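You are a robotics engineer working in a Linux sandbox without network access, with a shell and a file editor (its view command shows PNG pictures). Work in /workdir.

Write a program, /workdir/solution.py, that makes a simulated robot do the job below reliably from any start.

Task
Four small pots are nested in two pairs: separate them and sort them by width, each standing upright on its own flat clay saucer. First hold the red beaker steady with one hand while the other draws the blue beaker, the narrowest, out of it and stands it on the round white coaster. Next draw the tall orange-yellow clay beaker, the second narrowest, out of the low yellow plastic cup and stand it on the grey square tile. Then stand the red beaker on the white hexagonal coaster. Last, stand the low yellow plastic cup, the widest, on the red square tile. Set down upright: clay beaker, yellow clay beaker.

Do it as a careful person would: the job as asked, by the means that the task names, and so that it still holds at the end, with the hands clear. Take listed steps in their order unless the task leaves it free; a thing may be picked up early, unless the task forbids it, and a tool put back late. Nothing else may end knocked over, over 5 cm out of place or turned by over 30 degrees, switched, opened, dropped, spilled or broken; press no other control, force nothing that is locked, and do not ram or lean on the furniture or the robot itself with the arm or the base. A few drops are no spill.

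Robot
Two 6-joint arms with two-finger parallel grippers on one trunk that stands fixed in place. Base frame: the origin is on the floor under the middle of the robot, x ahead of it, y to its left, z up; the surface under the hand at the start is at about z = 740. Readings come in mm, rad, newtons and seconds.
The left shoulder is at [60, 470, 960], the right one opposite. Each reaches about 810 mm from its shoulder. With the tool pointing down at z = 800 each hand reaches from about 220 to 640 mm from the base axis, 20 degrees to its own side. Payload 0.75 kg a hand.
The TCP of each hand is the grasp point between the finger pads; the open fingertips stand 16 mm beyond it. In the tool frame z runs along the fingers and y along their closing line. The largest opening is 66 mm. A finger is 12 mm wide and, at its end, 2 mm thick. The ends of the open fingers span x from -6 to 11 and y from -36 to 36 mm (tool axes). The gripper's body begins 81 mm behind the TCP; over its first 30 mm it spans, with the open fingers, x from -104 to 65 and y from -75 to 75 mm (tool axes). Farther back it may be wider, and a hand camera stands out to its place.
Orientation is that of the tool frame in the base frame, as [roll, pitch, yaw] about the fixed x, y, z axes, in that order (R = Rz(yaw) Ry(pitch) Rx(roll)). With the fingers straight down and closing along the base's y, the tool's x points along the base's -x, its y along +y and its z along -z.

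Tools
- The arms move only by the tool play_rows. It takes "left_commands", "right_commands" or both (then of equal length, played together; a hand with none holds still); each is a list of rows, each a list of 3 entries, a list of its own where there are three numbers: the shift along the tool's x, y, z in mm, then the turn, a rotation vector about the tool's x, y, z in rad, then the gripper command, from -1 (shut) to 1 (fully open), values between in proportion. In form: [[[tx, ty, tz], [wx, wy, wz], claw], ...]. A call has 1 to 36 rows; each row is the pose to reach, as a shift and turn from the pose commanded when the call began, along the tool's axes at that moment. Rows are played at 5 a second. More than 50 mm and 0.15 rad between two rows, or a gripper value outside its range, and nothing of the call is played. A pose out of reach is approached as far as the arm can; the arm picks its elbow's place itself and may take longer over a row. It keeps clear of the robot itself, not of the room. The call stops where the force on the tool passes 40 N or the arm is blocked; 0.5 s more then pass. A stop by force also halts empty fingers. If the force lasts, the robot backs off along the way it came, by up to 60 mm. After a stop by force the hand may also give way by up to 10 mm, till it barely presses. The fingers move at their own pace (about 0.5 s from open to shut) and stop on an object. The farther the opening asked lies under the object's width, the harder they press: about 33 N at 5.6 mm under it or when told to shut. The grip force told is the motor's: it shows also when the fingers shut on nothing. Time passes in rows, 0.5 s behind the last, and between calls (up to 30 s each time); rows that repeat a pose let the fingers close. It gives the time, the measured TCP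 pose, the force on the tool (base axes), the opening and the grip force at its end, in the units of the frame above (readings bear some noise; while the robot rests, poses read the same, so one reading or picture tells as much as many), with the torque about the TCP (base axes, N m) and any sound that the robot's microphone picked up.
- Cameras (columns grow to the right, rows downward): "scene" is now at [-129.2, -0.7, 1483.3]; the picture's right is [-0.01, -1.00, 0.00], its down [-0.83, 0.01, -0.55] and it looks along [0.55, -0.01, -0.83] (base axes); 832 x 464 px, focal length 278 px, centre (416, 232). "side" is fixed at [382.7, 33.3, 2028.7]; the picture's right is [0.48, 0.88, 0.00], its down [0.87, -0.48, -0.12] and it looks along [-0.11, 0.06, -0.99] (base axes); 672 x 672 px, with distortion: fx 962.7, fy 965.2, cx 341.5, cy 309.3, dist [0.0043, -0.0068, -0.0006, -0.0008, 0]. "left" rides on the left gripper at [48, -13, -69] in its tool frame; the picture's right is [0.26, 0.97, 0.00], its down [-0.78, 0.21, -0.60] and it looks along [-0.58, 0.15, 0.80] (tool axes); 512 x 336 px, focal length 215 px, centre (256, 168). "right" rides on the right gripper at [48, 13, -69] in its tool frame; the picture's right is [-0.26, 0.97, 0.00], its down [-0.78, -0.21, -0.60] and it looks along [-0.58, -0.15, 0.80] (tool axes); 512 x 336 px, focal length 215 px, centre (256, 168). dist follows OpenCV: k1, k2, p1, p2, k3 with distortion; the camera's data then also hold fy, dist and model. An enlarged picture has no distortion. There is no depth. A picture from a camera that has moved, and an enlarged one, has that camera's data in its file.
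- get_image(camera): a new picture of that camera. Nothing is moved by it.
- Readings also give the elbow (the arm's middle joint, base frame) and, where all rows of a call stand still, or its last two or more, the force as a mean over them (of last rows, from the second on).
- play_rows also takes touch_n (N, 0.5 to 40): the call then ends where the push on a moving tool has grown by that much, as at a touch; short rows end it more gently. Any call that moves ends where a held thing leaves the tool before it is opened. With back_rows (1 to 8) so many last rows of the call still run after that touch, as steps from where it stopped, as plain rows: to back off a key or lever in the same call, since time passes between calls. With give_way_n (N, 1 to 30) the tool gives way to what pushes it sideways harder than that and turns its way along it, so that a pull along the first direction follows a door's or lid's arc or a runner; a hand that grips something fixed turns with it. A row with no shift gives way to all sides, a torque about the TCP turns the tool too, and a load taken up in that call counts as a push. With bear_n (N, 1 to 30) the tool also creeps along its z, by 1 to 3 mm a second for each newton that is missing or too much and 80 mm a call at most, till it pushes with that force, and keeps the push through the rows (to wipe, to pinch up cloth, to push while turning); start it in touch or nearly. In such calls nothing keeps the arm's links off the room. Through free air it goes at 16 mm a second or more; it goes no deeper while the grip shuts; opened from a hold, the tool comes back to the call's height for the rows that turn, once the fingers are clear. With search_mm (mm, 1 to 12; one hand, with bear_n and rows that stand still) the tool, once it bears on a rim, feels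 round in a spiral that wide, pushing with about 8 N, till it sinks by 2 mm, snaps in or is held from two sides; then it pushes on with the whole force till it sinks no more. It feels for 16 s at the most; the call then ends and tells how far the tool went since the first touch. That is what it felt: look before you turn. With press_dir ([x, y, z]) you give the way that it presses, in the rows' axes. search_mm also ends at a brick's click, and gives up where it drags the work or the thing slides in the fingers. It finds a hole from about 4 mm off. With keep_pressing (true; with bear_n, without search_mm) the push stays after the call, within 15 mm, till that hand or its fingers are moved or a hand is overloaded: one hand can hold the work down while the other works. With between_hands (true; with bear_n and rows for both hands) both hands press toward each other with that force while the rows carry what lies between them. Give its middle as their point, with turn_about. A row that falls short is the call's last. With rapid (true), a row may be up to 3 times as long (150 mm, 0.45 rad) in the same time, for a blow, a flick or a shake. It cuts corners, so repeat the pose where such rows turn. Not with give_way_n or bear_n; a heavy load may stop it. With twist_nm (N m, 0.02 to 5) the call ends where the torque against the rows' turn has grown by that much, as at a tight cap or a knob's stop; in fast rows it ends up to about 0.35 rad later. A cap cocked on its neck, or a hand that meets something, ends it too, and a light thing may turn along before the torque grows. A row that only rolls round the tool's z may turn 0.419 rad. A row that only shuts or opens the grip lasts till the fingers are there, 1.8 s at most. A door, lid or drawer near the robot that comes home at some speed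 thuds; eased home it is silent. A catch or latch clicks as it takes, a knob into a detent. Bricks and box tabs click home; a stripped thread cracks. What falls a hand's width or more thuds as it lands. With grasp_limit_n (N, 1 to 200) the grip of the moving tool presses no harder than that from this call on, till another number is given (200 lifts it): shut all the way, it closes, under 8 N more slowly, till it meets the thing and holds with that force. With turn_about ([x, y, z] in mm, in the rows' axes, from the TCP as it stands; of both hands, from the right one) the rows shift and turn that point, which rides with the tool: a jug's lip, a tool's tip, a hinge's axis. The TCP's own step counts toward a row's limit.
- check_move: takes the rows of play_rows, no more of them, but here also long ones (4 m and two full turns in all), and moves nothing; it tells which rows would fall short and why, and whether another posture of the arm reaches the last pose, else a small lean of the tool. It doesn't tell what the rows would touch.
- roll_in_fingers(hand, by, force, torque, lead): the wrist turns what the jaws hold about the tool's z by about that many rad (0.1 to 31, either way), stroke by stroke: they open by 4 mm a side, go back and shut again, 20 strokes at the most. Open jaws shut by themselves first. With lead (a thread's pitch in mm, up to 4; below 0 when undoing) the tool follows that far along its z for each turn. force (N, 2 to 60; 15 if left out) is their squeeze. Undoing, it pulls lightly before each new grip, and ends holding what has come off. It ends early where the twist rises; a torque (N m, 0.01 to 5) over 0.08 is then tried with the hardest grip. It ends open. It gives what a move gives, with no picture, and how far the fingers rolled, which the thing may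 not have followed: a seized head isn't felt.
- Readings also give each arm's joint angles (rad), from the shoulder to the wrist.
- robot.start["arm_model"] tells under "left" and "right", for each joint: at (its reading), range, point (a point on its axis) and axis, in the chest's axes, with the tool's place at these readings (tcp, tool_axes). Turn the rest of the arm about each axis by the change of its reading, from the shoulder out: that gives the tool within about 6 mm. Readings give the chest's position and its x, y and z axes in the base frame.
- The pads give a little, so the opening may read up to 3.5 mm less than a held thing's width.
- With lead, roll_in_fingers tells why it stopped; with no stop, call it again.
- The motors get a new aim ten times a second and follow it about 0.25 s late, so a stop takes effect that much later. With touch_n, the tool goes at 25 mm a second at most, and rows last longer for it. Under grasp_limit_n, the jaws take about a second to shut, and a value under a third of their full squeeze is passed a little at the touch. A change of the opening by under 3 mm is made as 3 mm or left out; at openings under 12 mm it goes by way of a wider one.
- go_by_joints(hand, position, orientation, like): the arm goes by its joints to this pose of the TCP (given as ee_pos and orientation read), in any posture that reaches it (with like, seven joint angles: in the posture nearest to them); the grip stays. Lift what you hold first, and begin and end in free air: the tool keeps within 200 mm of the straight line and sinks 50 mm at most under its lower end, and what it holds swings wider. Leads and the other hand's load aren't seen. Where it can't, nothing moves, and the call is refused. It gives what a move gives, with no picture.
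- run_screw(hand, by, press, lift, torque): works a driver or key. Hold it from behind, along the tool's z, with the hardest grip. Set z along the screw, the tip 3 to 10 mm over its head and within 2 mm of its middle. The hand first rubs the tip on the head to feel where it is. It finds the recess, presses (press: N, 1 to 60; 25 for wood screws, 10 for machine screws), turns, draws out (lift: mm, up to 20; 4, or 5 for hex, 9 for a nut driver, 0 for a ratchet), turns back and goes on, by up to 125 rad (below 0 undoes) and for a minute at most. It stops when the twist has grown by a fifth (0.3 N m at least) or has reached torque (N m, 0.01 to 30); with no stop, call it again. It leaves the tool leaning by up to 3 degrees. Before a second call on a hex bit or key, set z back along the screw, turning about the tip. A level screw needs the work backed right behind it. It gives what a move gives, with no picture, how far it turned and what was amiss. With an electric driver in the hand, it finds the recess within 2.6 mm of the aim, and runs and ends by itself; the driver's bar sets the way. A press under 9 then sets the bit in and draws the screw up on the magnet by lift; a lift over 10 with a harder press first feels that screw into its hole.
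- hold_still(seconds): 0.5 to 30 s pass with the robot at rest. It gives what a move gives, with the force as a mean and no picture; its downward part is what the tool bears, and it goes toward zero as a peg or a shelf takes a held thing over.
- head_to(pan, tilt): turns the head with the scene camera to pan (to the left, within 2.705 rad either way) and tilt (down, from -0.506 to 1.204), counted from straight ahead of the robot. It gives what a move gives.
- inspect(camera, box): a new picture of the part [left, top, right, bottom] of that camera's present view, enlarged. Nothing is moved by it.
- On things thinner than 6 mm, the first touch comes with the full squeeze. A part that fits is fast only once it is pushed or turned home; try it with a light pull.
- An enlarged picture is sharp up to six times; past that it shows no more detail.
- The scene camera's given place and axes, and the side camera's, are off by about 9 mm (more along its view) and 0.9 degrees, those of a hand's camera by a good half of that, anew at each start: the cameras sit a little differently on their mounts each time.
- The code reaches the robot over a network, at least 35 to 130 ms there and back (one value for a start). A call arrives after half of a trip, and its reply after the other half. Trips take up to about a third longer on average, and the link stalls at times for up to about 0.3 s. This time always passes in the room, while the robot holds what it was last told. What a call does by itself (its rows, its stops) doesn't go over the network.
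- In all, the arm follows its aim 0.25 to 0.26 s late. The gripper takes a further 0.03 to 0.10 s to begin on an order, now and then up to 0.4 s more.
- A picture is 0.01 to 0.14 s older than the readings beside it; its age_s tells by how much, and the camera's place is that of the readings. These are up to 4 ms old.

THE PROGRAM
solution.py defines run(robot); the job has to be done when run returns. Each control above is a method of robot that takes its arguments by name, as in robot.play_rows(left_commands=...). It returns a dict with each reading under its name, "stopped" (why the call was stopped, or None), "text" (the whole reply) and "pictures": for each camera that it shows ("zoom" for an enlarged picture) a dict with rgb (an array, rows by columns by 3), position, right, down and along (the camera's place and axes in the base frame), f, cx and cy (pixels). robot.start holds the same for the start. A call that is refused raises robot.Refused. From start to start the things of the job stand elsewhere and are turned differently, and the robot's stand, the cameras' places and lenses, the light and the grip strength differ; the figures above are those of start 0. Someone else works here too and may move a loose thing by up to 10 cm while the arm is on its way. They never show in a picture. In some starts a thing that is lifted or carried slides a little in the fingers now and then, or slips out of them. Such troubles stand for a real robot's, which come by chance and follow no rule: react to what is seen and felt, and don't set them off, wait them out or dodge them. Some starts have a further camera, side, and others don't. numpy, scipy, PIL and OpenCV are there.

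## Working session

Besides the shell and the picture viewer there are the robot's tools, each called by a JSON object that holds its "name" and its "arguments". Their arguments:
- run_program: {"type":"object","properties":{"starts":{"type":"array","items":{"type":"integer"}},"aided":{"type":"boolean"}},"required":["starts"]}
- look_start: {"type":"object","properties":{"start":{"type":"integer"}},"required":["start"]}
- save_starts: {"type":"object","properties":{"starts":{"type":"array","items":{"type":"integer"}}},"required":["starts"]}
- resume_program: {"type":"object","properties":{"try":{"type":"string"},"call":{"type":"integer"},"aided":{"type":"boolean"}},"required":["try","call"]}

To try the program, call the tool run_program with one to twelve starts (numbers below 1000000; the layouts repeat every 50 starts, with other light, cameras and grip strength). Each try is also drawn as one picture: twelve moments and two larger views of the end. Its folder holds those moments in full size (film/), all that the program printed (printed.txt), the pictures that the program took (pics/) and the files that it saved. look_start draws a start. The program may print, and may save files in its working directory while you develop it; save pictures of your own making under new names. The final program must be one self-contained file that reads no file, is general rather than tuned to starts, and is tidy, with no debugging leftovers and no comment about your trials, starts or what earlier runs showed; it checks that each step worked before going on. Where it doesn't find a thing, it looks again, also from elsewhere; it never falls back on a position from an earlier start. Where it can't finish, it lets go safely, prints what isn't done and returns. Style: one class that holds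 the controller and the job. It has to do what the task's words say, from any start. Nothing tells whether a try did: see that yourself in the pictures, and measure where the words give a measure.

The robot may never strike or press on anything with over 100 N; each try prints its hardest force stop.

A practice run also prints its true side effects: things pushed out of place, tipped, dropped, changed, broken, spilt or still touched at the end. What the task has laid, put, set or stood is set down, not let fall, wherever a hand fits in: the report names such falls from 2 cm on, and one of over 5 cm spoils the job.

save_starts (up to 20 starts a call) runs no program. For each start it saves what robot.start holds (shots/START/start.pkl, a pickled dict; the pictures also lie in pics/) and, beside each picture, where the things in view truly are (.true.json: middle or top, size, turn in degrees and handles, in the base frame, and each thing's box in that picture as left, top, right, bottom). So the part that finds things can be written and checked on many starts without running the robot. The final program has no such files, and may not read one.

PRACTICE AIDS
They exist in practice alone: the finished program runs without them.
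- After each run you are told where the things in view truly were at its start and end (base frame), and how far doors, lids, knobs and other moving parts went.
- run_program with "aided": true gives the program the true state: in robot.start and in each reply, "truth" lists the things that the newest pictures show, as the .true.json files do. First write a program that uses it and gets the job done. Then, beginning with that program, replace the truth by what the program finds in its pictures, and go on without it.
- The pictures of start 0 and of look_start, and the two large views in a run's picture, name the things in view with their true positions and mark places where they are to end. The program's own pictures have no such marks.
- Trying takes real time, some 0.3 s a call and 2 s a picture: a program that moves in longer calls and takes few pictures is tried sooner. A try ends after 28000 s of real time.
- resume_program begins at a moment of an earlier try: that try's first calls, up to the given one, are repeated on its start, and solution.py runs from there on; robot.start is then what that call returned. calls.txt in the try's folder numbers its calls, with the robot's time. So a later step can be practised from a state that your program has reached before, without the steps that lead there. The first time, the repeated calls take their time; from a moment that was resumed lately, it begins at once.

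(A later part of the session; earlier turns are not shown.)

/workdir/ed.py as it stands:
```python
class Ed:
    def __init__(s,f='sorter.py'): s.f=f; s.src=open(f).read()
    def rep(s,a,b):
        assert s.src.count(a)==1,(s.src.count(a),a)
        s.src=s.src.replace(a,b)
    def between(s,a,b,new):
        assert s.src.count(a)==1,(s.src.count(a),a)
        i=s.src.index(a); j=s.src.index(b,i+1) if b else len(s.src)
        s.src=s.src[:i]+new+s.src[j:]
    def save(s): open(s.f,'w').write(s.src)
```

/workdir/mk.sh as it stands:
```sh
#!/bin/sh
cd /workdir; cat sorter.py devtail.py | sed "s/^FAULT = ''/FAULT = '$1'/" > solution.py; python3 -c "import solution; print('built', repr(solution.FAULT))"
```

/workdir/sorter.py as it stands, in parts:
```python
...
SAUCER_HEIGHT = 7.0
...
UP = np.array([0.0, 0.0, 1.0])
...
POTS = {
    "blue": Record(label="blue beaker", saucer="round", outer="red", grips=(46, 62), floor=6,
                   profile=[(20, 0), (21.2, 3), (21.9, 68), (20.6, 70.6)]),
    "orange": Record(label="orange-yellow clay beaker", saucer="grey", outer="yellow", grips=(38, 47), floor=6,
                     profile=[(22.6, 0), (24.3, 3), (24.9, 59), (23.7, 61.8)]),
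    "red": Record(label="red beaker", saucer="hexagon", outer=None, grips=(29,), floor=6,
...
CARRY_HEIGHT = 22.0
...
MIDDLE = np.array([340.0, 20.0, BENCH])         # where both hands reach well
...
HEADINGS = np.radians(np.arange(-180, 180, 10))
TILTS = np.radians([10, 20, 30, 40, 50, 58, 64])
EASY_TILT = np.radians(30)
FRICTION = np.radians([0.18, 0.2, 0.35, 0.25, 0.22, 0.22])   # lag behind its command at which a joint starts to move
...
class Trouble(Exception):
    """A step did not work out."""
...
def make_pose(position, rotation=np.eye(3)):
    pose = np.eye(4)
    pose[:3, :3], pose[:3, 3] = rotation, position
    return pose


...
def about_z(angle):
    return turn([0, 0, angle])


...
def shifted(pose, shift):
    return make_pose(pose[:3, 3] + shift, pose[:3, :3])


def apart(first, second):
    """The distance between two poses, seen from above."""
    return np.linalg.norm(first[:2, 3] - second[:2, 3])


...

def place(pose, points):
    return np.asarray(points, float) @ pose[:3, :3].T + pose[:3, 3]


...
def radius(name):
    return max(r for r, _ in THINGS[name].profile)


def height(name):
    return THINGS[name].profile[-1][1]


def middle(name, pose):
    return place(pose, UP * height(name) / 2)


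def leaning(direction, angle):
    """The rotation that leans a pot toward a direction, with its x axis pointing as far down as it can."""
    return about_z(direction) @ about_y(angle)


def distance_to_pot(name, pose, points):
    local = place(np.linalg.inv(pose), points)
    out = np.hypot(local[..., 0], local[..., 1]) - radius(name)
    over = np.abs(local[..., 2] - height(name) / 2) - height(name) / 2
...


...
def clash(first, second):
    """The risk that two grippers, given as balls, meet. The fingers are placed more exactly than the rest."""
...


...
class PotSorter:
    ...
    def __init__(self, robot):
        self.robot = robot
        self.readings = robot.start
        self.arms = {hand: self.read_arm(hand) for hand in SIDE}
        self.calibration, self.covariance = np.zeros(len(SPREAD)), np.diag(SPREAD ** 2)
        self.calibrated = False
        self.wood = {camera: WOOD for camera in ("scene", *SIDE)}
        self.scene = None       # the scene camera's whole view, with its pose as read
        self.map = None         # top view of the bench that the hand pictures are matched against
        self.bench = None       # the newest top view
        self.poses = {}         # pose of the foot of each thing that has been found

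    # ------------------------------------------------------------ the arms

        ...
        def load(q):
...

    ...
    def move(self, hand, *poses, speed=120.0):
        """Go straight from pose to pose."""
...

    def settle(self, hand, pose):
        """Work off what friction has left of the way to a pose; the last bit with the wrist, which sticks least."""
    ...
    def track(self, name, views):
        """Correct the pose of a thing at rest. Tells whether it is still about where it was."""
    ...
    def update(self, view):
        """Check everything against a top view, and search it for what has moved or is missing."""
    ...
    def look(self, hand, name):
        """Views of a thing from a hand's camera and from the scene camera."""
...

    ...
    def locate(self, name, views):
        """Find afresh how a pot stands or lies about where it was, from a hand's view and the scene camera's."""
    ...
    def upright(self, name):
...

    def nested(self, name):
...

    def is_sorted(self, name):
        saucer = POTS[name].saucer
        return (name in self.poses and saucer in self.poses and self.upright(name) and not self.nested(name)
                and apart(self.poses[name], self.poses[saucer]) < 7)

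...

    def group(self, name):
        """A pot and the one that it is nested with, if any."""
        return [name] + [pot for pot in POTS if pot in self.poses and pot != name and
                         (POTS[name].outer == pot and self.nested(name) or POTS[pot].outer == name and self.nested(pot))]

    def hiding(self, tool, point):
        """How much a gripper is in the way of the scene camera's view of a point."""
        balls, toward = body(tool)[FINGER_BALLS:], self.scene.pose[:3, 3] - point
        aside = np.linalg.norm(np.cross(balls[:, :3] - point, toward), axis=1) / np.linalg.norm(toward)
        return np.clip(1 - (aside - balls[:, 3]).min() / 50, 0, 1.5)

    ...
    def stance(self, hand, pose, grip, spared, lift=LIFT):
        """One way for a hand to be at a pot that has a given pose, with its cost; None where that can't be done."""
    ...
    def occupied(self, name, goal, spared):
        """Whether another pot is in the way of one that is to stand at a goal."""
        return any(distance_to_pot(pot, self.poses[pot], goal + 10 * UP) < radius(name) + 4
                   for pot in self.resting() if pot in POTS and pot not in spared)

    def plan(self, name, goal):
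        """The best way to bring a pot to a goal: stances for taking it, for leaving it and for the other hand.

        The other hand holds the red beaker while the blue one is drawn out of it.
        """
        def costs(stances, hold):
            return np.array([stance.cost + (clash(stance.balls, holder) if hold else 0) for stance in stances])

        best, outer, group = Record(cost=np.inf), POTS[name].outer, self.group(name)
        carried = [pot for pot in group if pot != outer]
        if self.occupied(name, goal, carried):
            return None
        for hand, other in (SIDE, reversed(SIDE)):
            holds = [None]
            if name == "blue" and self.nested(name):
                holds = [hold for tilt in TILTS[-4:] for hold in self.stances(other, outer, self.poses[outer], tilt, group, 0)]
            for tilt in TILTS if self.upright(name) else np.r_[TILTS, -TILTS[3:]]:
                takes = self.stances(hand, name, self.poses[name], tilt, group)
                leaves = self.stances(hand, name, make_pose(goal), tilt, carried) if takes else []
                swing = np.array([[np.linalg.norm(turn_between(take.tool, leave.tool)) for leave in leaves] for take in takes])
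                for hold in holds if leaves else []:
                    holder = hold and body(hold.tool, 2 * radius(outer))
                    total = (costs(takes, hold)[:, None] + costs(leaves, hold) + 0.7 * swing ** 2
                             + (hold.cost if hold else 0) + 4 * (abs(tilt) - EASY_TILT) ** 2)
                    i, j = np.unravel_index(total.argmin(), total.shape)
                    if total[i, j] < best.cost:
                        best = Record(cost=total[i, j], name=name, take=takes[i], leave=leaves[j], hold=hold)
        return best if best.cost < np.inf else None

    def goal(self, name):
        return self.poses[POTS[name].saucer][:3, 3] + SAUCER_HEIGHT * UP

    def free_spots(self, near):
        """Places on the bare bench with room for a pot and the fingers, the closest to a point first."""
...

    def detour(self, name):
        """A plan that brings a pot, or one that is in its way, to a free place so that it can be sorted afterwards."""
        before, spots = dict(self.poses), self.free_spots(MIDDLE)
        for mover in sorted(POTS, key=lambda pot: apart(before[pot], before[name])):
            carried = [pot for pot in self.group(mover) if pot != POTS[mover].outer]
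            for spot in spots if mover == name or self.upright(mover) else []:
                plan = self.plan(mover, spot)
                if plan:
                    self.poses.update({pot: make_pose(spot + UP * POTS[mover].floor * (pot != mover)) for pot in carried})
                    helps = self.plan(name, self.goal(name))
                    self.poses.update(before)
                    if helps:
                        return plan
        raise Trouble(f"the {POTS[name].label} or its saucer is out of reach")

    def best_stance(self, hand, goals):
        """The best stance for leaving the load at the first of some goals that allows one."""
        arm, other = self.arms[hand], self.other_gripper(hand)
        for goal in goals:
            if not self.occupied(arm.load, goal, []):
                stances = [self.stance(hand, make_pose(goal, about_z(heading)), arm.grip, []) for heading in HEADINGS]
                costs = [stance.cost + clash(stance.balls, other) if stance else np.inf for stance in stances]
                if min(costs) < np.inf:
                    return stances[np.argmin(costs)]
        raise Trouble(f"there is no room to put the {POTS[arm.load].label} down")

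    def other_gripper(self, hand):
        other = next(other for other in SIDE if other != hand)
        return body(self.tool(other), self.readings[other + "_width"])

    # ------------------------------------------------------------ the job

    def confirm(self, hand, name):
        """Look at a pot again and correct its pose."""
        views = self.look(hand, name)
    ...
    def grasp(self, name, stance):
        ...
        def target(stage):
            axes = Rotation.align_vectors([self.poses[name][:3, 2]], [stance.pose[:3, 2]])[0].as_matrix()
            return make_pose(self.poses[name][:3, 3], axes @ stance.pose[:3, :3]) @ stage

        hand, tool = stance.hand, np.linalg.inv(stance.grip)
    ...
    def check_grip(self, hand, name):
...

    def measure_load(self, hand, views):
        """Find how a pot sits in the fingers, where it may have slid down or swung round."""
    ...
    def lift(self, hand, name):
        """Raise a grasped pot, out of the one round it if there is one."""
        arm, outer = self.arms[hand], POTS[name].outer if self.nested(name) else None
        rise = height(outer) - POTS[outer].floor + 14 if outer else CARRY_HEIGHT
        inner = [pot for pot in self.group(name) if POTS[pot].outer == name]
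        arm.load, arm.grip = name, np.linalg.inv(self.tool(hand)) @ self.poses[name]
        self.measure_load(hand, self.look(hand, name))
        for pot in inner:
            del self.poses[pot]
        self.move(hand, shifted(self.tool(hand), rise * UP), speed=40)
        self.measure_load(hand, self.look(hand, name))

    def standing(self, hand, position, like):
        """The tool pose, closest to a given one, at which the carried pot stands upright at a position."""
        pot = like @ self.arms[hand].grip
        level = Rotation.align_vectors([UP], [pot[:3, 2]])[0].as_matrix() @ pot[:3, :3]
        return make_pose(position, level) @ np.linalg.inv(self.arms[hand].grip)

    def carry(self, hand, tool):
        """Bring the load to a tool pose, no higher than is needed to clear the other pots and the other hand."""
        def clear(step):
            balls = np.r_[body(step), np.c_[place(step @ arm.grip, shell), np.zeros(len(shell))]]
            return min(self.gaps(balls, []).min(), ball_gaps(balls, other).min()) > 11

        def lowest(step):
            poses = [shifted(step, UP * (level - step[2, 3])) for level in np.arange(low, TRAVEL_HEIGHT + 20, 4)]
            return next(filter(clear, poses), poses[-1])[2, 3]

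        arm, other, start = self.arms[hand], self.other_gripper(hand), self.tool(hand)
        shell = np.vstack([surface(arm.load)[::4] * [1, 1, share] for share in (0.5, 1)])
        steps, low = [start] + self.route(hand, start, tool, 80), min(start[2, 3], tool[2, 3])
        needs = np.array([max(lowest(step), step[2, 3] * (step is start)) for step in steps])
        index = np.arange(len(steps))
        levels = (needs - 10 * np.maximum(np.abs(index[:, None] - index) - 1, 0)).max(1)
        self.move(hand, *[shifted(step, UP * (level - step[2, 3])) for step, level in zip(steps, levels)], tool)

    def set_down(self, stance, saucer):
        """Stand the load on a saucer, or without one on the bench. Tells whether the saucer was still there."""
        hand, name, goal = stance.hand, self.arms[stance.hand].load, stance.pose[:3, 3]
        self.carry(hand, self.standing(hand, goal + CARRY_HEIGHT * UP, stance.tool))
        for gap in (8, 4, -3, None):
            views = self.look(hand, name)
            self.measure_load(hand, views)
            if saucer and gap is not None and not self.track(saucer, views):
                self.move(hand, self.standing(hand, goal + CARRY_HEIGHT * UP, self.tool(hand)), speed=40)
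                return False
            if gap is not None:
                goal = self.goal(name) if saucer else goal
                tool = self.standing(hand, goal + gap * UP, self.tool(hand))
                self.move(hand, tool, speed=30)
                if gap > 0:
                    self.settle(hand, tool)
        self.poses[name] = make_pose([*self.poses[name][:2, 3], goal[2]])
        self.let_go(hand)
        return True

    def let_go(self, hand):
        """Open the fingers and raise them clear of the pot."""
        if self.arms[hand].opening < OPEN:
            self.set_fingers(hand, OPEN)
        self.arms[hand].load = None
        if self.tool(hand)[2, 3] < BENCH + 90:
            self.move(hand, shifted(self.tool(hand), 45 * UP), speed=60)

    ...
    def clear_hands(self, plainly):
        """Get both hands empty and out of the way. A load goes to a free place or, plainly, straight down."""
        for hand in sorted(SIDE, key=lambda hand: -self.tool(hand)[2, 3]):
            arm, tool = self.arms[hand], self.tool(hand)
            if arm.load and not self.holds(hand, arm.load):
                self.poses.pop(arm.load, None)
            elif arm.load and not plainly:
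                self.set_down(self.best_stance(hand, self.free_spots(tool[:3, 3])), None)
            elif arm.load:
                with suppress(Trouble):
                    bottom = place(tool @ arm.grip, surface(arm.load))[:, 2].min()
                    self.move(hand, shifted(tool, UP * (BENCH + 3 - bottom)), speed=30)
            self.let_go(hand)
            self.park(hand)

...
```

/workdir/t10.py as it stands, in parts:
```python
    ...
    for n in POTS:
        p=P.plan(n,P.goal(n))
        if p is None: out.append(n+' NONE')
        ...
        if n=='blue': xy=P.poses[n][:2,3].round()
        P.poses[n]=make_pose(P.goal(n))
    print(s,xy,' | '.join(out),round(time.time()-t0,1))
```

{"name": "run_program", "arguments": {"starts": [10,12,13,14,15], "aided": true}}

```text
start 10: the program ran to its end; ended at 363 s after 171 calls; force stops 0; side effects: finished yellow tipped; finished yellow was dropped, not set down; picture: runs/011_start10/film.png
truly, at the start (base frame, mm): red clay beaker middle [319.0, 140.0, 767.0], turned -90.0 degrees; blue clay beaker middle [320.0, 139.0, 781.0], turned -90.0 degrees; round clay coaster middle [463.0, 229.0, 743.0], turned 59.0 degrees; yellow clay beaker middle [320.0, -60.0, 775.0], turned -90.0 degrees; damp clay tile middle [338.0, -203.0, 743.0], turned 27.0 degrees; hexagonal clay coaster middle [406.0, 90.0, 743.0], turned 68.0 degrees; yellow slip cup middle [320.0, -60.0, 756.0], turned -90.0 degrees; red clay ornament middle [428.0, -37.0, 743.0], turned -5.0 degrees; dry clay vase middle [555.0, -20.0, 780.0], turned -90.0 degrees; lump of soft clay middle [570.0, -266.0, 766.0]; wheel speed dial middle [595.0, 280.0, 794.0], turned to 0.0 degrees (shut 0.0, open 120.0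); canvas board middle [595.0, -270.0, 746.0], turned -90.0 degrees; damp clay cup middle [640.0, 135.0, 774.0], turned -90.0 degrees; clay roller middle [655.0, -270.0, 765.0], turned -90.0 degrees; ware board middle [595.0, 55.0, 744.0], turned -90.0 degrees; unpainted clay star middle [648.0, -26.0, 752.0], turned -90.0 degrees
truly, at the end (base frame, mm): red clay beaker middle [319.0, 141.0, 767.0], turned -90.0 degrees; blue clay beaker middle [461.0, 228.0, 782.0], turned -71.0 degrees; round clay coaster middle [463.0, 229.0, 743.0], turned 59.0 degrees; yellow clay beaker middle [411.0, -83.0, 764.0], turned -98.0 degrees; damp clay tile middle [338.0, -203.0, 743.0], turned 27.0 degrees; hexagonal clay coaster middle [406.0, 90.0, 743.0], turned 68.0 degrees; yellow slip cup middle [294.0, -56.0, 756.0], turned -81.0 degrees; red clay ornament middle [428.0, -37.0, 743.0], turned -6.0 degrees; kitchen scale tare button middle [534.0, 435.0, 759.0], slid to -0.0 (shut 0.0, open 2.0); wheel speed dial middle [595.0, 280.0, 794.0], turned to 0.0 degrees (shut 0.0, open 120.0); lump of soft clay middle [570.0, -266.0, 766.0]; kitchen scale middle [620.0, 490.0, 749.0], turned -90.0 degrees; canvas board middle [595.0, -270.0, 746.0], turned -90.0 degrees; sanding sponge middle [592.0, -628.0, 753.0]; wheel head middle [700.0, 280.0, 838.0], turned to 0.0 degrees (shut 0.0, open 180.0); clay roller middle [655.0, -270.0, 765.0], turned -90.0 degrees
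truly, parts that move: wheel speed dial turns from 0 (shut) to 120 (open) degrees: 0 at the start, 0 to 0 on the way, 0 at the end; kitchen scale tare button slides from 0 (shut) to 2 (open) mm: -0 at the start, -0 to -0 on the way, -0 at the end; wheel head turns from 0 (shut) to 180 (open) degrees: 0 at the start, 0 to 0 on the way, 0 at the end; top drawer slides from 0 (shut) to 304 (open) mm: 0 at the start, 0 to 0 on the way, 0 at the end
dropped on purpose
the orange-yellow clay beaker or its saucer is out of reach
the orange-yellow clay beaker or its saucer is out of reach
the orange-yellow clay beaker or its saucer is out of reach
the orange-yellow clay beaker or its saucer is out of reach
the orange-yellow clay beaker or its saucer is out of reach
Not done: the orange-yellow clay beaker is not known to stand on the grey square tile.
Not done: the red beaker is not known to stand on the white hexagonal coaster.
Not done: the yellow plastic cup is not known to stand on the red square tile.

start 12: the program ran to its end; ended at 449 s after 317 calls; force stops 0; side effects: none; picture: runs/011_start12/film.png
truly, at the start (base frame, mm): red clay beaker middle [319.0, 90.0, 767.0], turned -90.0 degrees; blue clay beaker middle [320.0, 89.0, 781.0], turned -90.0 degrees; round clay coaster middle [451.0, 239.0, 743.0], turned 135.0 degrees; yellow clay beaker middle [320.0, -110.0, 775.0], turned -90.0 degrees; damp clay tile middle [399.0, -225.0, 743.0], turned 30.0 degrees; hexagonal clay coaster middle [444.0, 35.0, 743.0], turned -83.0 degrees; yellow slip cup middle [320.0, -110.0, 756.0], turned -90.0 degrees; red clay ornament middle [326.0, 7.0, 743.0], turned -148.0 degrees; wheel speed dial middle [595.0, 230.0, 794.0], turned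 to 0.0 degrees (shut 0.0, open 120.0); kitchen scale tare button middle [534.0, 385.0, 759.0], slid to -0.0 (shut 0.0, open 2.0); wheel head middle [700.0, 230.0, 838.0], turned to 0.0 degrees (shut 0.0, open 180.0); damp clay cup middle [640.0, 85.0, 774.0], turned -90.0 degrees; mini pottery wheel middle [670.0, 230.0, 787.0], turned -90.0 degrees; ware board middle [595.0, 5.0, 744.0], turned -90.0 degrees; dry clay vase middle [555.0, -70.0, 780.0], turned -90.0 degrees; damp clay bowl middle [642.0, 0.0, 762.0], turned -90.0 degrees
truly, at the end (base frame, mm): red clay beaker middle [443.0, 33.0, 773.0], turned -65.0 degrees; blue clay beaker middle [450.0, 238.0, 782.0], turned -18.0 degrees; round clay coaster middle [451.0, 239.0, 743.0], turned 135.0 degrees; yellow clay beaker middle [398.0, -222.0, 778.0], turned 127.0 degrees; damp clay tile middle [399.0, -225.0, 743.0], turned 30.0 degrees; hexagonal clay coaster middle [444.0, 35.0, 743.0], turned -83.0 degrees; yellow slip cup middle [326.0, 7.0, 763.0], turned -78.0 degrees; red clay ornament middle [326.0, 7.0, 743.0], turned -148.0 degrees; kitchen scale tare button middle [534.0, 385.0, 759.0], slid to -0.0 (shut 0.0, open 2.0); lump of soft clay middle [570.0, -316.0, 766.0]; canvas board middle [595.0, -320.0, 746.0], turned -90.0 degrees; kitchen scale middle [620.0, 440.0, 749.0], turned -90.0 degrees; wheel speed dial middle [595.0, 230.0, 794.0], turned to 0.0 degrees (shut 0.0, open 120.0); clay roller middle [655.0, -320.0, 765.0], turned -90.0 degrees; sanding sponge middle [592.0, -678.0, 753.0]
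truly, parts that move: wheel speed dial turns from 0 (shut) to 120 (open) degrees: 0 at the start, 0 to 0 on the way, 0 at the end; kitchen scale tare button slides from 0 (shut) to 2 (open) mm: -0 at the start, -0 to -0 on the way, -0 at the end; wheel head turns from 0 (shut) to 180 (open) degrees: 0 at the start, 0 to 0 on the way, 0 at the end
dropped on purpose
the red beaker is no longer where it was
dropped on purpose

start 13: the program ran to its end; ended at 599 s after 272 calls; force stops 0; side effects: finished yellow tipped; finished yellow on the floor; finished yellow was dropped, not set down; picture: runs/011_start13/film.png
truly, at the start (base frame, mm): red clay beaker middle [369.0, 190.0, 767.0], turned -90.0 degrees; blue clay beaker middle [370.0, 189.0, 781.0], turned -90.0 degrees; round clay coaster middle [541.0, 376.0, 743.0], turned 84.0 degrees; yellow clay beaker middle [370.0, -10.0, 775.0], turned -90.0 degrees; damp clay tile middle [367.0, -164.0, 743.0], turned -69.0 degrees; hexagonal clay coaster middle [514.0, 137.0, 743.0], turned -94.0 degrees; yellow slip cup middle [370.0, -10.0, 756.0], turned -90.0 degrees; red clay ornament middle [462.0, 10.0, 743.0], turned -159.0 degrees; dry clay vase middle [605.0, 30.0, 780.0], turned -90.0 degrees; lump of soft clay middle [620.0, -216.0, 766.0]; ware board middle [645.0, 105.0, 744.0], turned -90.0 degrees; wheel speed dial middle [645.0, 330.0, 794.0], turned to 0.0 degrees (shut 0.0, open 120.0); canvas board middle [645.0, -220.0, 746.0], turned -90.0 degrees; unpainted clay star middle [698.0, 24.0, 752.0], turned -90.0 degrees; damp clay bowl middle [692.0, 100.0, 762.0], turned -90.0 degrees; kitchen scale tare button middle [584.0, 485.0, 759.0], slid to -0.0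 (shut 0.0, open 2.0)
truly, at the end (base frame, mm): red clay beaker middle [370.0, 193.0, 767.0], turned -90.0 degrees; blue clay beaker middle [542.0, 376.0, 782.0], turned -3.0 degrees; round clay coaster middle [541.0, 376.0, 743.0], turned 84.0 degrees; yellow clay beaker middle [240.0, -152.0, 25.0], turned -124.0 degrees; damp clay tile middle [367.0, -165.0, 743.0], turned -70.0 degrees; hexagonal clay coaster middle [514.0, 137.0, 743.0], turned -94.0 degrees; yellow slip cup middle [370.0, -10.0, 756.0], turned -90.0 degrees; red clay ornament middle [462.0, 10.0, 743.0], turned -159.0 degrees; kitchen scale tare button middle [584.0, 485.0, 759.0], slid to -0.0 (shut 0.0, open 2.0); wheel speed dial middle [645.0, 330.0, 794.0], turned to 0.0 degrees (shut 0.0, open 120.0); sanding sponge middle [642.0, -578.0, 753.0]; lump of soft clay middle [620.0, -216.0, 766.0]; kitchen scale middle [670.0, 540.0, 749.0], turned -90.0 degrees
truly, parts that move: wheel speed dial turns from 0 (shut) to 120 (open) degrees: 0 at the start, 0 to 0 on the way, 0 at the end; kitchen scale tare button slides from 0 (shut) to 2 (open) mm: -0 at the start, -0 to -0 on the way, -0 at the end; wheel head turns from 0 (shut) to 180 (open) degrees: 0 at the start, 0 to 0 on the way, 0 at the end; top drawer slides from 0 (shut) to 304 (open) mm: 0 at the start, 0 to 0 on the way, 0 at the end
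dropped on purpose
could not find the orange-yellow clay beaker
could not find the orange-yellow clay beaker
could not find the orange-yellow clay beaker
could not find the orange-yellow clay beaker
could not find the orange-yellow clay beaker
Not done: the orange-yellow clay beaker is not known to stand on the grey square tile.
Not done: the red beaker is not known to stand on the white hexagonal coaster.
Not done: the yellow plastic cup is not known to stand on the red square tile.

start 14: the program ran to its end; ended at 425 s after 318 calls; force stops 0; side effects: none; picture: runs/011_start14/film.png
truly, at the start (base frame, mm): red clay beaker middle [319.0, 90.0, 767.0], turned -90.0 degrees; blue clay beaker middle [320.0, 89.0, 781.0], turned -90.0 degrees; round clay coaster middle [467.0, 270.0, 743.0], turned -95.0 degrees; yellow clay beaker middle [320.0, -110.0, 775.0], turned -90.0 degrees; damp clay tile middle [415.0, -297.0, 743.0], turned 56.0 degrees; hexagonal clay coaster middle [459.0, 29.0, 743.0], turned 165.0 degrees; yellow slip cup middle [320.0, -110.0, 756.0], turned -90.0 degrees; red clay ornament middle [467.0, -116.0, 743.0], turned -164.0 degrees; dry clay vase middle [555.0, -70.0, 780.0], turned -90.0 degrees; lump of soft clay middle [570.0, -316.0, 766.0]; canvas board middle [595.0, -320.0, 746.0], turned -90.0 degrees; clay roller middle [655.0, -320.0, 765.0], turned -90.0 degrees; unpainted clay star middle [648.0, -76.0, 752.0], turned -90.0 degrees; ware board middle [595.0, 5.0, 744.0], turned -90.0 degrees; damp clay bowl middle [642.0, 0.0, 762.0], turned -90.0 degrees; wheel speed dial middle [595.0, 230.0, 794.0], turned to 0.0 degrees (shut 0.0, open 120.0)
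truly, at the end (base frame, mm): red clay beaker middle [458.0, 28.0, 773.0], turned -89.0 degrees; blue clay beaker middle [465.0, 268.0, 782.0], turned -79.0 degrees; round clay coaster middle [467.0, 270.0, 743.0], turned -95.0 degrees; yellow clay beaker middle [414.0, -296.0, 778.0], turned -120.0 degrees; damp clay tile middle [415.0, -297.0, 743.0], turned 56.0 degrees; hexagonal clay coaster middle [459.0, 29.0, 743.0], turned 165.0 degrees; yellow slip cup middle [470.0, -114.0, 763.0], turned -109.0 degrees; red clay ornament middle [467.0, -116.0, 743.0], turned -164.0 degrees; kitchen scale tare button middle [534.0, 385.0, 759.0], slid to -0.0 (shut 0.0, open 2.0); lump of soft clay middle [570.0, -316.0, 766.0]; canvas board middle [595.0, -320.0, 746.0], turned -90.0 degrees; kitchen scale middle [620.0, 440.0, 749.0], turned -90.0 degrees; wheel speed dial middle [595.0, 230.0, 794.0], turned to 0.0 degrees (shut 0.0, open 120.0); clay roller middle [655.0, -320.0, 765.0], turned -90.0 degrees; sanding sponge middle [592.0, -678.0, 753.0]
truly, parts that move: wheel speed dial turns from 0 (shut) to 120 (open) degrees: 0 at the start, 0 to 0 on the way, 0 at the end; kitchen scale tare button slides from 0 (shut) to 2 (open) mm: -0 at the start, -0 to -0 on the way, -0 at the end; wheel head turns from 0 (shut) to 180 (open) degrees: 0 at the start, 0 to 0 on the way, 0 at the end; heat dial turns from 0 (shut) to 120 (open) degrees: 0 at the start, 0 to 0 on the way, 0 at the end; top drawer slides from 0 (shut) to 304 (open) mm: 0 at the start, 0 to 0 on the way, 0 at the end
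dropped on purpose
dropped on purpose

start 15: the program ran to its end; ended at 463 s after 330 calls; force stops 0; side effects: none; picture: runs/011_start15/film.png
truly, at the start (base frame, mm): red clay beaker middle [369.0, 190.0, 767.0], turned -90.0 degrees; blue clay beaker middle [370.0, 190.0, 781.0], turned -90.0 degrees; round clay coaster middle [410.0, 342.0, 743.0], turned 157.0 degrees; yellow clay beaker middle [370.0, -10.0, 775.0], turned -90.0 degrees; damp clay tile middle [462.0, -158.0, 743.0], turned -104.0 degrees; hexagonal clay coaster middle [500.0, 139.0, 743.0], turned 141.0 degrees; yellow slip cup middle [370.0, -10.0, 756.0], turned -90.0 degrees; red clay ornament middle [515.0, -13.0, 743.0], turned -84.0 degrees; dry clay vase middle [605.0, 30.0, 780.0], turned -90.0 degrees; wheel speed dial middle [645.0, 330.0, 794.0], turned to 0.0 degrees (shut 0.0, open 120.0); lump of soft clay middle [620.0, -215.0, 766.0]; kitchen scale tare button middle [584.0, 485.0, 759.0], slid to -0.0 (shut 0.0, open 2.0); canvas board middle [645.0, -220.0, 746.0], turned -90.0 degrees; wheel head middle [750.0, 330.0, 838.0], turned to 0.0 degrees (shut 0.0, open 180.0); damp clay cup middle [690.0, 185.0, 774.0], turned -90.0 degrees; ware board middle [645.0, 105.0, 744.0], turned -90.0 degrees
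truly, at the end (base frame, mm): red clay beaker middle [506.0, 137.0, 773.0], turned 175.0 degrees; blue clay beaker middle [409.0, 342.0, 782.0], turned -80.0 degrees; round clay coaster middle [410.0, 342.0, 743.0], turned 157.0 degrees; yellow clay beaker middle [465.0, -155.0, 778.0], turned -101.0 degrees; damp clay tile middle [462.0, -158.0, 743.0], turned -104.0 degrees; hexagonal clay coaster middle [500.0, 139.0, 743.0], turned 141.0 degrees; yellow slip cup middle [520.0, -10.0, 763.0], turned -84.0 degrees; red clay ornament middle [517.0, -11.0, 743.0], turned -84.0 degrees; kitchen scale tare button middle [584.0, 485.0, 759.0], slid to -0.0 (shut 0.0, open 2.0); wheel speed dial middle [645.0, 330.0, 794.0], turned to 0.0 degrees (shut 0.0, open 120.0); sanding sponge middle [643.0, -577.0, 753.0]; lump of soft clay middle [620.0, -215.0, 766.0]; kitchen scale middle [670.0, 540.0, 749.0], turned -90.0 degrees
truly, parts that move: wheel speed dial turns from 0 (shut) to 120 (open) degrees: 0 at the start, 0 to 0 on the way, 0 at the end; kitchen scale tare button slides from 0 (shut) to 2 (open) mm: -0 at the start, -0 to -0 on the way, -0 at the end; wheel head turns from 0 (shut) to 180 (open) degrees: 0 at the start, 0 to 0 on the way, 0 at the end; top drawer slides from 0 (shut) to 304 (open) mm: 0 at the start, 0 to 0 on the way, 0 at the end
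dropped on purpose
dropped on purpose
```

```bash
cd /workdir && python3 summ.py 011 | cut -c1-120 | grep -vE "PRINT (Not|could|dropped)|out of reach"; awk '/FAULT drop orange/,/PRINT the/' runs/011_start10/log.txt | grep -vE "move|settle|view" | cut -c1-140 | uniq -c; grep -h MULTI runs/011*/log.txt | cut -c1-150 | head
```

```text
011_start10 171 off 2 140(t91) 101 135 nomatch 2 sup [0.72 0.77] settle6 0
      127:orange tilt 32
      128:orange tilt 91
011_start12 317 off 1 3 2 0 nomatch 4 sup [0.65 0.72] settle6 0
      121:orange tilt 37
      122:orange tilt 89
      180:red moved [75. 47.  0.]
      215:red tilt 43
      [184 281s] PRINT the red beaker is no longer where it was
011_start13 272 off 1 128(t88) 155 94 nomatch 0 sup [0.67 0.71] settle6 0
      128:orange tilt 35
      129:orange tilt 46
      130:orange moved [ 25. -11. -49.]
      130:orange tilt 88
011_start14 318 off 3 1 1 4 nomatch 9 sup [0.68 0.69] settle6 1
      82:blue tilt 21
      260:yellow tilt 32
011_start15 330 off 1 4 6 3 nomatch 4 sup [0.73 0.74] settle6 1
      181:red tilt 38
      182:red tilt 89
      219:red tilt 66
      271:yellow tilt 41
      1 [129 199s] FAULT drop orange
      1 [129 199s] PRINT dropped on purpose
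      1 [130 201s]   fingers right 66.0 65.5 0.0
      1 [131 207s] SURVEY
      1 [135 207s] update 
      1       yellow [292. -51. 740.] err [-1.6  5.5  0.3] tilt 0.0/0 
      1       blue [461. 232. 747.] err [-0.5  4.1  0.3] tilt 0.0/0 
      1       red [319. 145. 740.] err [ 0.3  4.5 -0.5] tilt 0.0/0 
      1       round [460. 233. 740.] err [-2.9  3.6  0.5] tilt 0.0/0 
      1       hexagon [404.  95. 740.] err [-2.3  4.9  0.5] tilt 0.0/0 
      1       tile [426. -31. 740.] err [-1.9  5.7  0.5] tilt 0.0/0 
      1       grey [ 335. -196.  740.] err [-2.6  6.6  0.5] tilt 0.0/0 
      1       orange [377. -72. 765.] err [-3.6  6.2  0.7] tilt 90.0/91
      1 [135 207s] EXAMINE orange
      1 [138 214s]   hollow orange -0.35 [-0.98  0.18  0.  ]
      1 [138 214s]   track orange True shown 1.07 sup 0.93 err [-1.9  6.3 -0.6] tilt 90.0/91
      1 [139 221s] PLAN orange None
      1 [139 221s] DETOUR orange
      6 [139 221s] PLAN orange None
      1 [139 221s] PLAN yellow 5.5 left h-130 t30 c2.7 > left h-120 t30 c2.8 
      1 [139 221s] PLAN orange None
      1 [139 221s] PLAN yellow 5.2 right h120 t30 c2.7 > right h130 t30 c2.5 
      1 [139 221s] PLAN orange None
      1 [139 221s] PLAN yellow 5.3 right h120 t30 c2.7 > right h130 t30 c2.5 
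      1 [139 221s] PLAN orange None
      1 [139 221s] PLAN yellow 6.7 right h110 t30 c2.9 > right h80 t30 c3.7 
      1 [139 221s] PLAN orange None
      1 [139 221s] PLAN yellow 5.9 left h-120 t30 c2.8 > left h-100 t30 c3.0 
      1 [139 221s] PLAN orange None
      1 [139 221s] PLAN yellow 6.0 left h-130 t30 c2.7 > left h-120 t30 c3.3 
      1 [139 221s] PLAN orange None
      1 [139 221s] PLAN red 2.6 left h-120 t20 c1.2 > left h-130 t20 c1.3 
      1 [139 221s] PLAN orange None
      1 [139 221s] PLAN red 2.5 left h-110 t20 c1.1 > left h-120 t20 c1.2 
      1 [139 221s] PLAN orange None
      1 [139 221s] PLAN red 3.8 right h90 t40 c1.6 > right h120 t40 c1.8 
      1 [139 221s] PLAN orange None
      1 [139 221s] PLAN red 4.2 right h90 t40 c1.6 > right h80 t40 c2.4 
      1 [139 221s] PLAN orange None
      1 [139 221s] PLAN red 2.7 left h-110 t20 c1.1 > left h-100 t20 c1.4 
      1 [139 221s] PLAN orange None
      1 [139 221s] PLAN red 2.7 left h-120 t30 c1.3 > left h-130 t30 c1.4 
      1 [139 221s] PLAN orange None
      1 [139 221s] PLAN blue 3.7 left h-10 t20 c1.2 > left h30 t20 c2.0 
      1 [139 221s] PLAN orange None
      1 [139 221s] PLAN blue 3.7 left h-10 t10 c1.1 > left h-30 t10 c2.0 
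      1 [139 221s] PLAN orange None
      1 [139 221s] PLAN blue 5.8 left h-10 t20 c1.2 > left h-50 t20 c4.1 
      1 [139 221s] PLAN orange None
      1 [139 221s] PLAN blue 9.2 left h0 t40 c2.8 > left h-60 t40 c5.6 
      1 [139 221s] PLAN orange None
      1 [139 221s] PLAN blue 3.4 left h-10 t10 c1.1 > left h-60 t10 c1.3 
      1 [139 221s] PLAN orange None
      1 [139 221s] PLAN blue 3.7 left h-10 t10 c1.1 > left h-50 t10 c1.8 
      1 [139 221s] PLAN orange None
      1 [139 221s] PRINT the orange-yellow clay beaker or its saucer is out of reach
[125 197s] MULTI   load blue shown 0.95 sup 0.71 err [ 4.1 -2.9 -4. ] tilt 1.6/2 in hand [ 8.7  1.6 52.4] foot z 763.4
[130 202s] MULTI   load blue shown 0.91 sup 0.68 err [ 3.5 -2.6 -2.9] tilt 0.7/3 in hand [ 8.6  1.7 52.7] foot z 757.8
[133 205s] MULTI   load blue shown 0.93 sup 0.69 err [ 4.5 -3.3 -3.8] tilt 1.6/3 in hand [ 8.8  1.7 52.8] foot z 751.7
[136 208s] MULTI   load blue shown 1.02 sup 0.73 err [ 1.1 -3.5 -1.3] tilt 6.7/3 in hand [ 8.8  1.7 52.7] foot z 745.9
```

```bash
cd /workdir && cat > edit11.py <<'EOF'
from ed import Ed
e=Ed()
e.rep('''        return any(distance_to_pot(pot, self.poses[pot], goal + 10 * UP) < radius(name) + 4''','''        return any(distance_to_pot(pot, self.poses[pot], middle(name, goal)) < radius(name) + 4''')
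e.rep('''"""Whether another pot is in the way of one that is to stand at a goal."""''','''"""Whether another pot is in the way of one that is to have a given pose."""''')
e.rep("The best way to bring a pot to a goal: stances","The best way to bring a pot to a goal pose: stances")
e.rep("np.r_[TILTS, -TILTS[3:]]","LYING_TILTS")
e.rep("self.stances(hand, name, make_pose(goal), tilt, carried)","self.stances(hand, name, goal, tilt, carried)")
e.rep('''EASY_TILT =''','''LYING_TILTS = np.radians([30, 40, 50, 58, 64, 77, 90, -40, -50, -58, -77, -90])   # below 0 the hand is rolled over
EASY_TILT =''')
e.rep('''        return self.poses[POTS[name].saucer][:3, 3] + SAUCER_HEIGHT * UP''','''        return make_pose(self.poses[POTS[name].saucer][:3, 3] + SAUCER_HEIGHT * UP)''')
e.between('    def detour(self','    def other_gripper(','''    def detour(self, name):
        """A plan that brings a pot, or one that is in its way, to a free place so that it can be sorted afterwards.

        A pot that lies and can't be stood up from there may be laid down again across the bench.
        """
        before, spots = dict(self.poses), self.free_spots(MIDDLE)
        for mover in sorted(POTS, key=lambda pot: apart(before[pot], before[name])):
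            goals = [make_pose(spot) for spot in spots if mover == name or self.upright(mover)]
            if mover == name and not self.upright(name):
                goals += [make_pose(spot + [0, -side * height(name) / 2, radius(name)], leaning(side * np.pi / 2, np.pi / 2))
                          for spot in spots for side in (-1, 1)]
            for goal in goals:
                plan = self.plan(mover, goal)
                if plan:
                    self.poses.update({pot: shifted(goal, UP * POTS[mover].floor) for pot in self.contents(mover)})
                    self.poses[mover] = goal
                    helps = self.plan(name, self.goal(name))
                    self.poses.update(before)
                    if helps:
                        return plan
        raise Trouble(f"the {POTS[name].label} or its saucer is out of reach")

    def best_stance(self, hand, goals):
        """The best stance for leaving the load at the first of some goal poses that allows one."""
        arm, other = self.arms[hand], self.other_gripper(hand)
        for goal in goals:
            if not self.occupied(arm.load, goal, []):
                stances = [self.stance(hand, goal @ make_pose(0, about_z(heading)), arm.grip, []) for heading in HEADINGS]
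                costs = [stance.cost + clash(stance.balls, other) if stance else np.inf for stance in stances]
                if min(costs) < np.inf:
                    return stances[np.argmin(costs)]
        raise Trouble(f"there is no room to put the {POTS[arm.load].label} down")

''')
e.between('    def group(self','    def hiding(','''    def contents(self, name):
        """The pots that stand in a pot."""
        return [pot for pot in POTS if POTS[pot].outer == name and pot in self.poses and self.nested(pot)]

''')
e.rep('''        best, outer, group = Record(cost=np.inf), POTS[name].outer, self.group(name)
        carried = [pot for pot in group if pot != outer]
''','''        best, outer, carried = Record(cost=np.inf), POTS[name].outer, [name] + self.contents(name)
        group = carried + [outer] * self.nested(name)
''')
e.rep('''        inner = [pot for pot in self.group(name) if POTS[pot].outer == name]
''','''        inner = self.contents(name)
        self.placed.discard(name)
''')
e.between('    def standing(self','    def carry(','''    def placing(self, hand, goal, gap, like):
        """The tool pose, closest to a given one, at which the load is a gap above a goal pose."""
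        grip = self.arms[hand].grip
        return shifted(spun(goal, like @ grip), gap * UP) @ np.linalg.inv(grip)

''')
e.rep('''def place(pose, points):''','''def spun(pose, like):
    """A pose, turned about its own z axis to be as like another as it can."""
    return make_pose(pose[:3, 3], Rotation.align_vectors([pose[:3, 2]], [like[:3, 2]])[0].as_matrix() @ like[:3, :3])


def place(pose, points):''')
e.rep('''            axes = Rotation.align_vectors([self.poses[name][:3, 2]], [stance.pose[:3, 2]])[0].as_matrix()
            return make_pose(self.poses[name][:3, 3], axes @ stance.pose[:3, :3]) @ stage
''','''            return spun(self.poses[name], stance.pose) @ stage
''')
e.between('    def set_down(self','    def let_go(','''    def set_down(self, stance, saucer):
        """Set the load down on a saucer, or without one on the bench. Tells whether the saucer was still there."""
        hand, name, goal = stance.hand, self.arms[stance.hand].load, stance.pose
        self.carry(hand, self.placing(hand, goal, CARRY_HEIGHT, stance.tool))
        for gap in (8, 4, -3):
            views = self.look(hand, name)
            self.measure_load(hand, views)
            if saucer and not self.track(saucer, views):
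                self.move(hand, self.placing(hand, goal, CARRY_HEIGHT, self.tool(hand)), speed=40)
                return False
            goal = self.goal(name) if saucer else goal
            tool = self.placing(hand, goal, gap, self.tool(hand))
            self.move(hand, tool, speed=30)
            if gap > 0:
                self.settle(hand, tool)
        self.check_grip(hand, name)
        self.poses[name] = goal
        self.placed.add(name)
        self.let_go(hand)
        return True

''')
e.rep("self.best_stance(hand, self.free_spots(tool[:3, 3]))","self.best_stance(hand, map(make_pose, self.free_spots(tool[:3, 3])))")
e.rep('''        self.poses = {}         # pose of the foot of each thing that has been found
''','''        self.poses = {}         # pose of the foot of each thing that has been found
        self.placed = set()     # the pots that were last set down rather than dropped
''')
e.rep('''        return (name in self.poses and saucer in self.poses and self.upright(name) and not self.nested(name)
                and apart''','''        return (name in self.placed and {name, saucer} <= self.poses.keys() and self.upright(name) and not self.nested(name)
                and apart''')
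e.save()
s=open('t10.py').read().replace("make_pose(P.goal(n))","P.goal(n)"); open('t10.py','w').write(s)
EOF
python3 edit11.py && ./mk.sh "any tip" && python3 t10.py 0 2 | cut -c1-200 && python3 t18.py 011_start10 && cat > t24.py <<'EOF'
from replay import *
import glob,time
exec(open('devtail.py').read().split('np.set_print')[0].split('traceback\n')[1])
def d(st):
    z=st.tool[:3,2]; return f"{st.hand} h{np.degrees(np.arctan2(z[1],z[0])):.0f} t{np.degrees(np.arccos(-z[2])):.0f} c{st.cost:.1f}"
tag,n,P,V,T=pickle.load(open(glob.glob('cases/011_start10*')[0],'rb')); P.update(P.bench); P.locate(n,V); P.placed=set()
m=middle(n,P.poses[n])
for dx,dy in ((0,0),(-90,-60)):
  for a in range(0,360,30):
    t0=time.time(); R=leaning(np.radians(a),np.pi/2); P.poses[n]=make_pose(m+[dx,dy,0]-R[:,2]*31,R)
    p=P.plan(n,P.goal(n)); s='direct'
    if not p:
        try: p=P.detour(n); s=f'detour {p.name} {p.leave.pose[:3,3].round()} {p.leave.pose[:3,2]}'
        except Trouble: print(a,'NONE'); continue
    print(a,s,round(p.cost,1),d(p.take),'>',d(p.leave),round(time.time()-t0))
EOF
python3 t24.py
```

```text
built 'any tip'
011_start10:137 orange [411.0, -83.0, 764.0]Traceback (most recent call last):
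  File "/workdir/t10.py", line 12, in <module>
    p=P.plan(n,P.goal(n))
  File "/workdir/sorter.py", line 1023, in plan
    group = carried + [outer] * self.nested(name)
                      ~~~~~~~~^~~~~~~~~~~~~~~~~~~
TypeError: can't multiply sequence by non-int of type 'numpy.bool'
Traceback (most recent call last):
  File "/workdir/t24.py", line 11, in <module>
    p=P.plan(n,P.goal(n)); s='direct'
  File "/workdir/sorter.py", line 1023, in plan
    group = carried + [outer] * self.nested(name)
                      ~~~~~~~~^~~~~~~~~~~~~~~~~~~
TypeError: can't multiply sequence by non-int of type 'numpy.bool'
```

```bash
cd /workdir && sed -i 's/        group = carried + \[outer\] \* self.nested(name)/        group = carried + [outer] if self.nested(name) else carried/' sorter.py && ./mk.sh "any tip" && python3 t10.py 0 2 | cut -c1-200 && python3 t24.py
```

```text
built 'any tip'
0 [320. 189.] 13.3 l h-90 t40 c1.3 q79/35 > l h-90 t40 c1.1 q53/53 H r h90 t58 c5.8 q82/24 x5.0 | 1.2 r h130 t20 c0.5 q23/57 > r h120 t20 c0.6 q28/47 | 3.8 l h-10 t10 c1.5 q-13/30 > l h0 t10 c1.8 q-9/
1 [370. 190.] 15.2 l h-130 t40 c0.9 q43/66 > l h-50 t40 c2.8 q75/23 H r h50 t58 c5.8 q-73/17 x4.2 | 1.3 r h110 t30 c0.5 q37/49 > r h90 t30 c0.7 q42/41 | 1.8 l h-110 t20 c0.9 q31/40 > l h-120 t20 c0.7 
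0 detour orange [340.  61. 765.] [ 0. -1.  0.] 12.9 right h180 t13 c6.4 > right h90 t13 c2.1 4
30 detour orange [340.  61. 765.] [ 0. -1.  0.] 14.7 right h165 t0 c3.0 > right h45 t0 c4.2 4
60 direct 32.5 left h-100 t28 c21.1 > left h-90 t64 c5.0 0
90 direct 12.0 left h-90 t40 c2.7 > left h-50 t50 c3.9 1
120 direct 9.8 right h-60 t26 c4.9 > right h110 t64 c1.7 1
150 direct 7.9 right h-30 t32 c3.5 > right h120 t58 c1.6 1
180 direct 9.3 right h-0 t26 c3.6 > right h110 t64 c1.7 1
210 direct 8.2 right h30 t50 c5.2 > right h-120 t40 c1.0 1
240 direct 7.6 right h60 t50 c4.7 > right h-120 t40 c1.0 1
270 direct 5.7 right h90 t50 c2.8 > right h-110 t40 c1.0 1
300 direct 27.9 right h100 t28 c19.4 > right h90 t64 c2.1 1
330 detour orange [340.  61. 765.] [ 0. -1.  0.] 9.5 right h150 t13 c3.9 > right h90 t13 c2.1 4
0 direct 7.4 right h180 t40 c2.7 > right h90 t50 c1.1 1
30 direct 12.0 right h-150 t26 c6.2 > right h100 t64 c1.9 1
60 direct 10.0 right h-120 t26 c4.7 > right h100 t64 c1.9 1
90 direct 7.1 right h-90 t32 c2.9 > right h110 t58 c1.5 1
120 direct 7.6 right h-60 t32 c3.4 > right h110 t58 c1.5 1
150 direct 31.9 right h-30 t40 c28.6 > right h120 t50 c0.9 1
180 detour orange [340.  61. 765.] [ 0. -1.  0.] 12.4 right h-0 t13 c5.9 > right h90 t13 c2.1 7
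210 direct 30.6 right h30 t40 c26.1 > right h120 t50 c0.9 1
240 direct 13.9 right h68 t51 c11.1 > right h-120 t40 c1.0 1
270 direct 5.6 right h90 t50 c2.7 > right h-110 t40 c1.0 1
300 direct 5.3 right h120 t50 c2.1 > right h-110 t40 c1.0 1
330 direct 7.7 right h150 t50 c3.9 > right h-110 t40 c1.0 1
```

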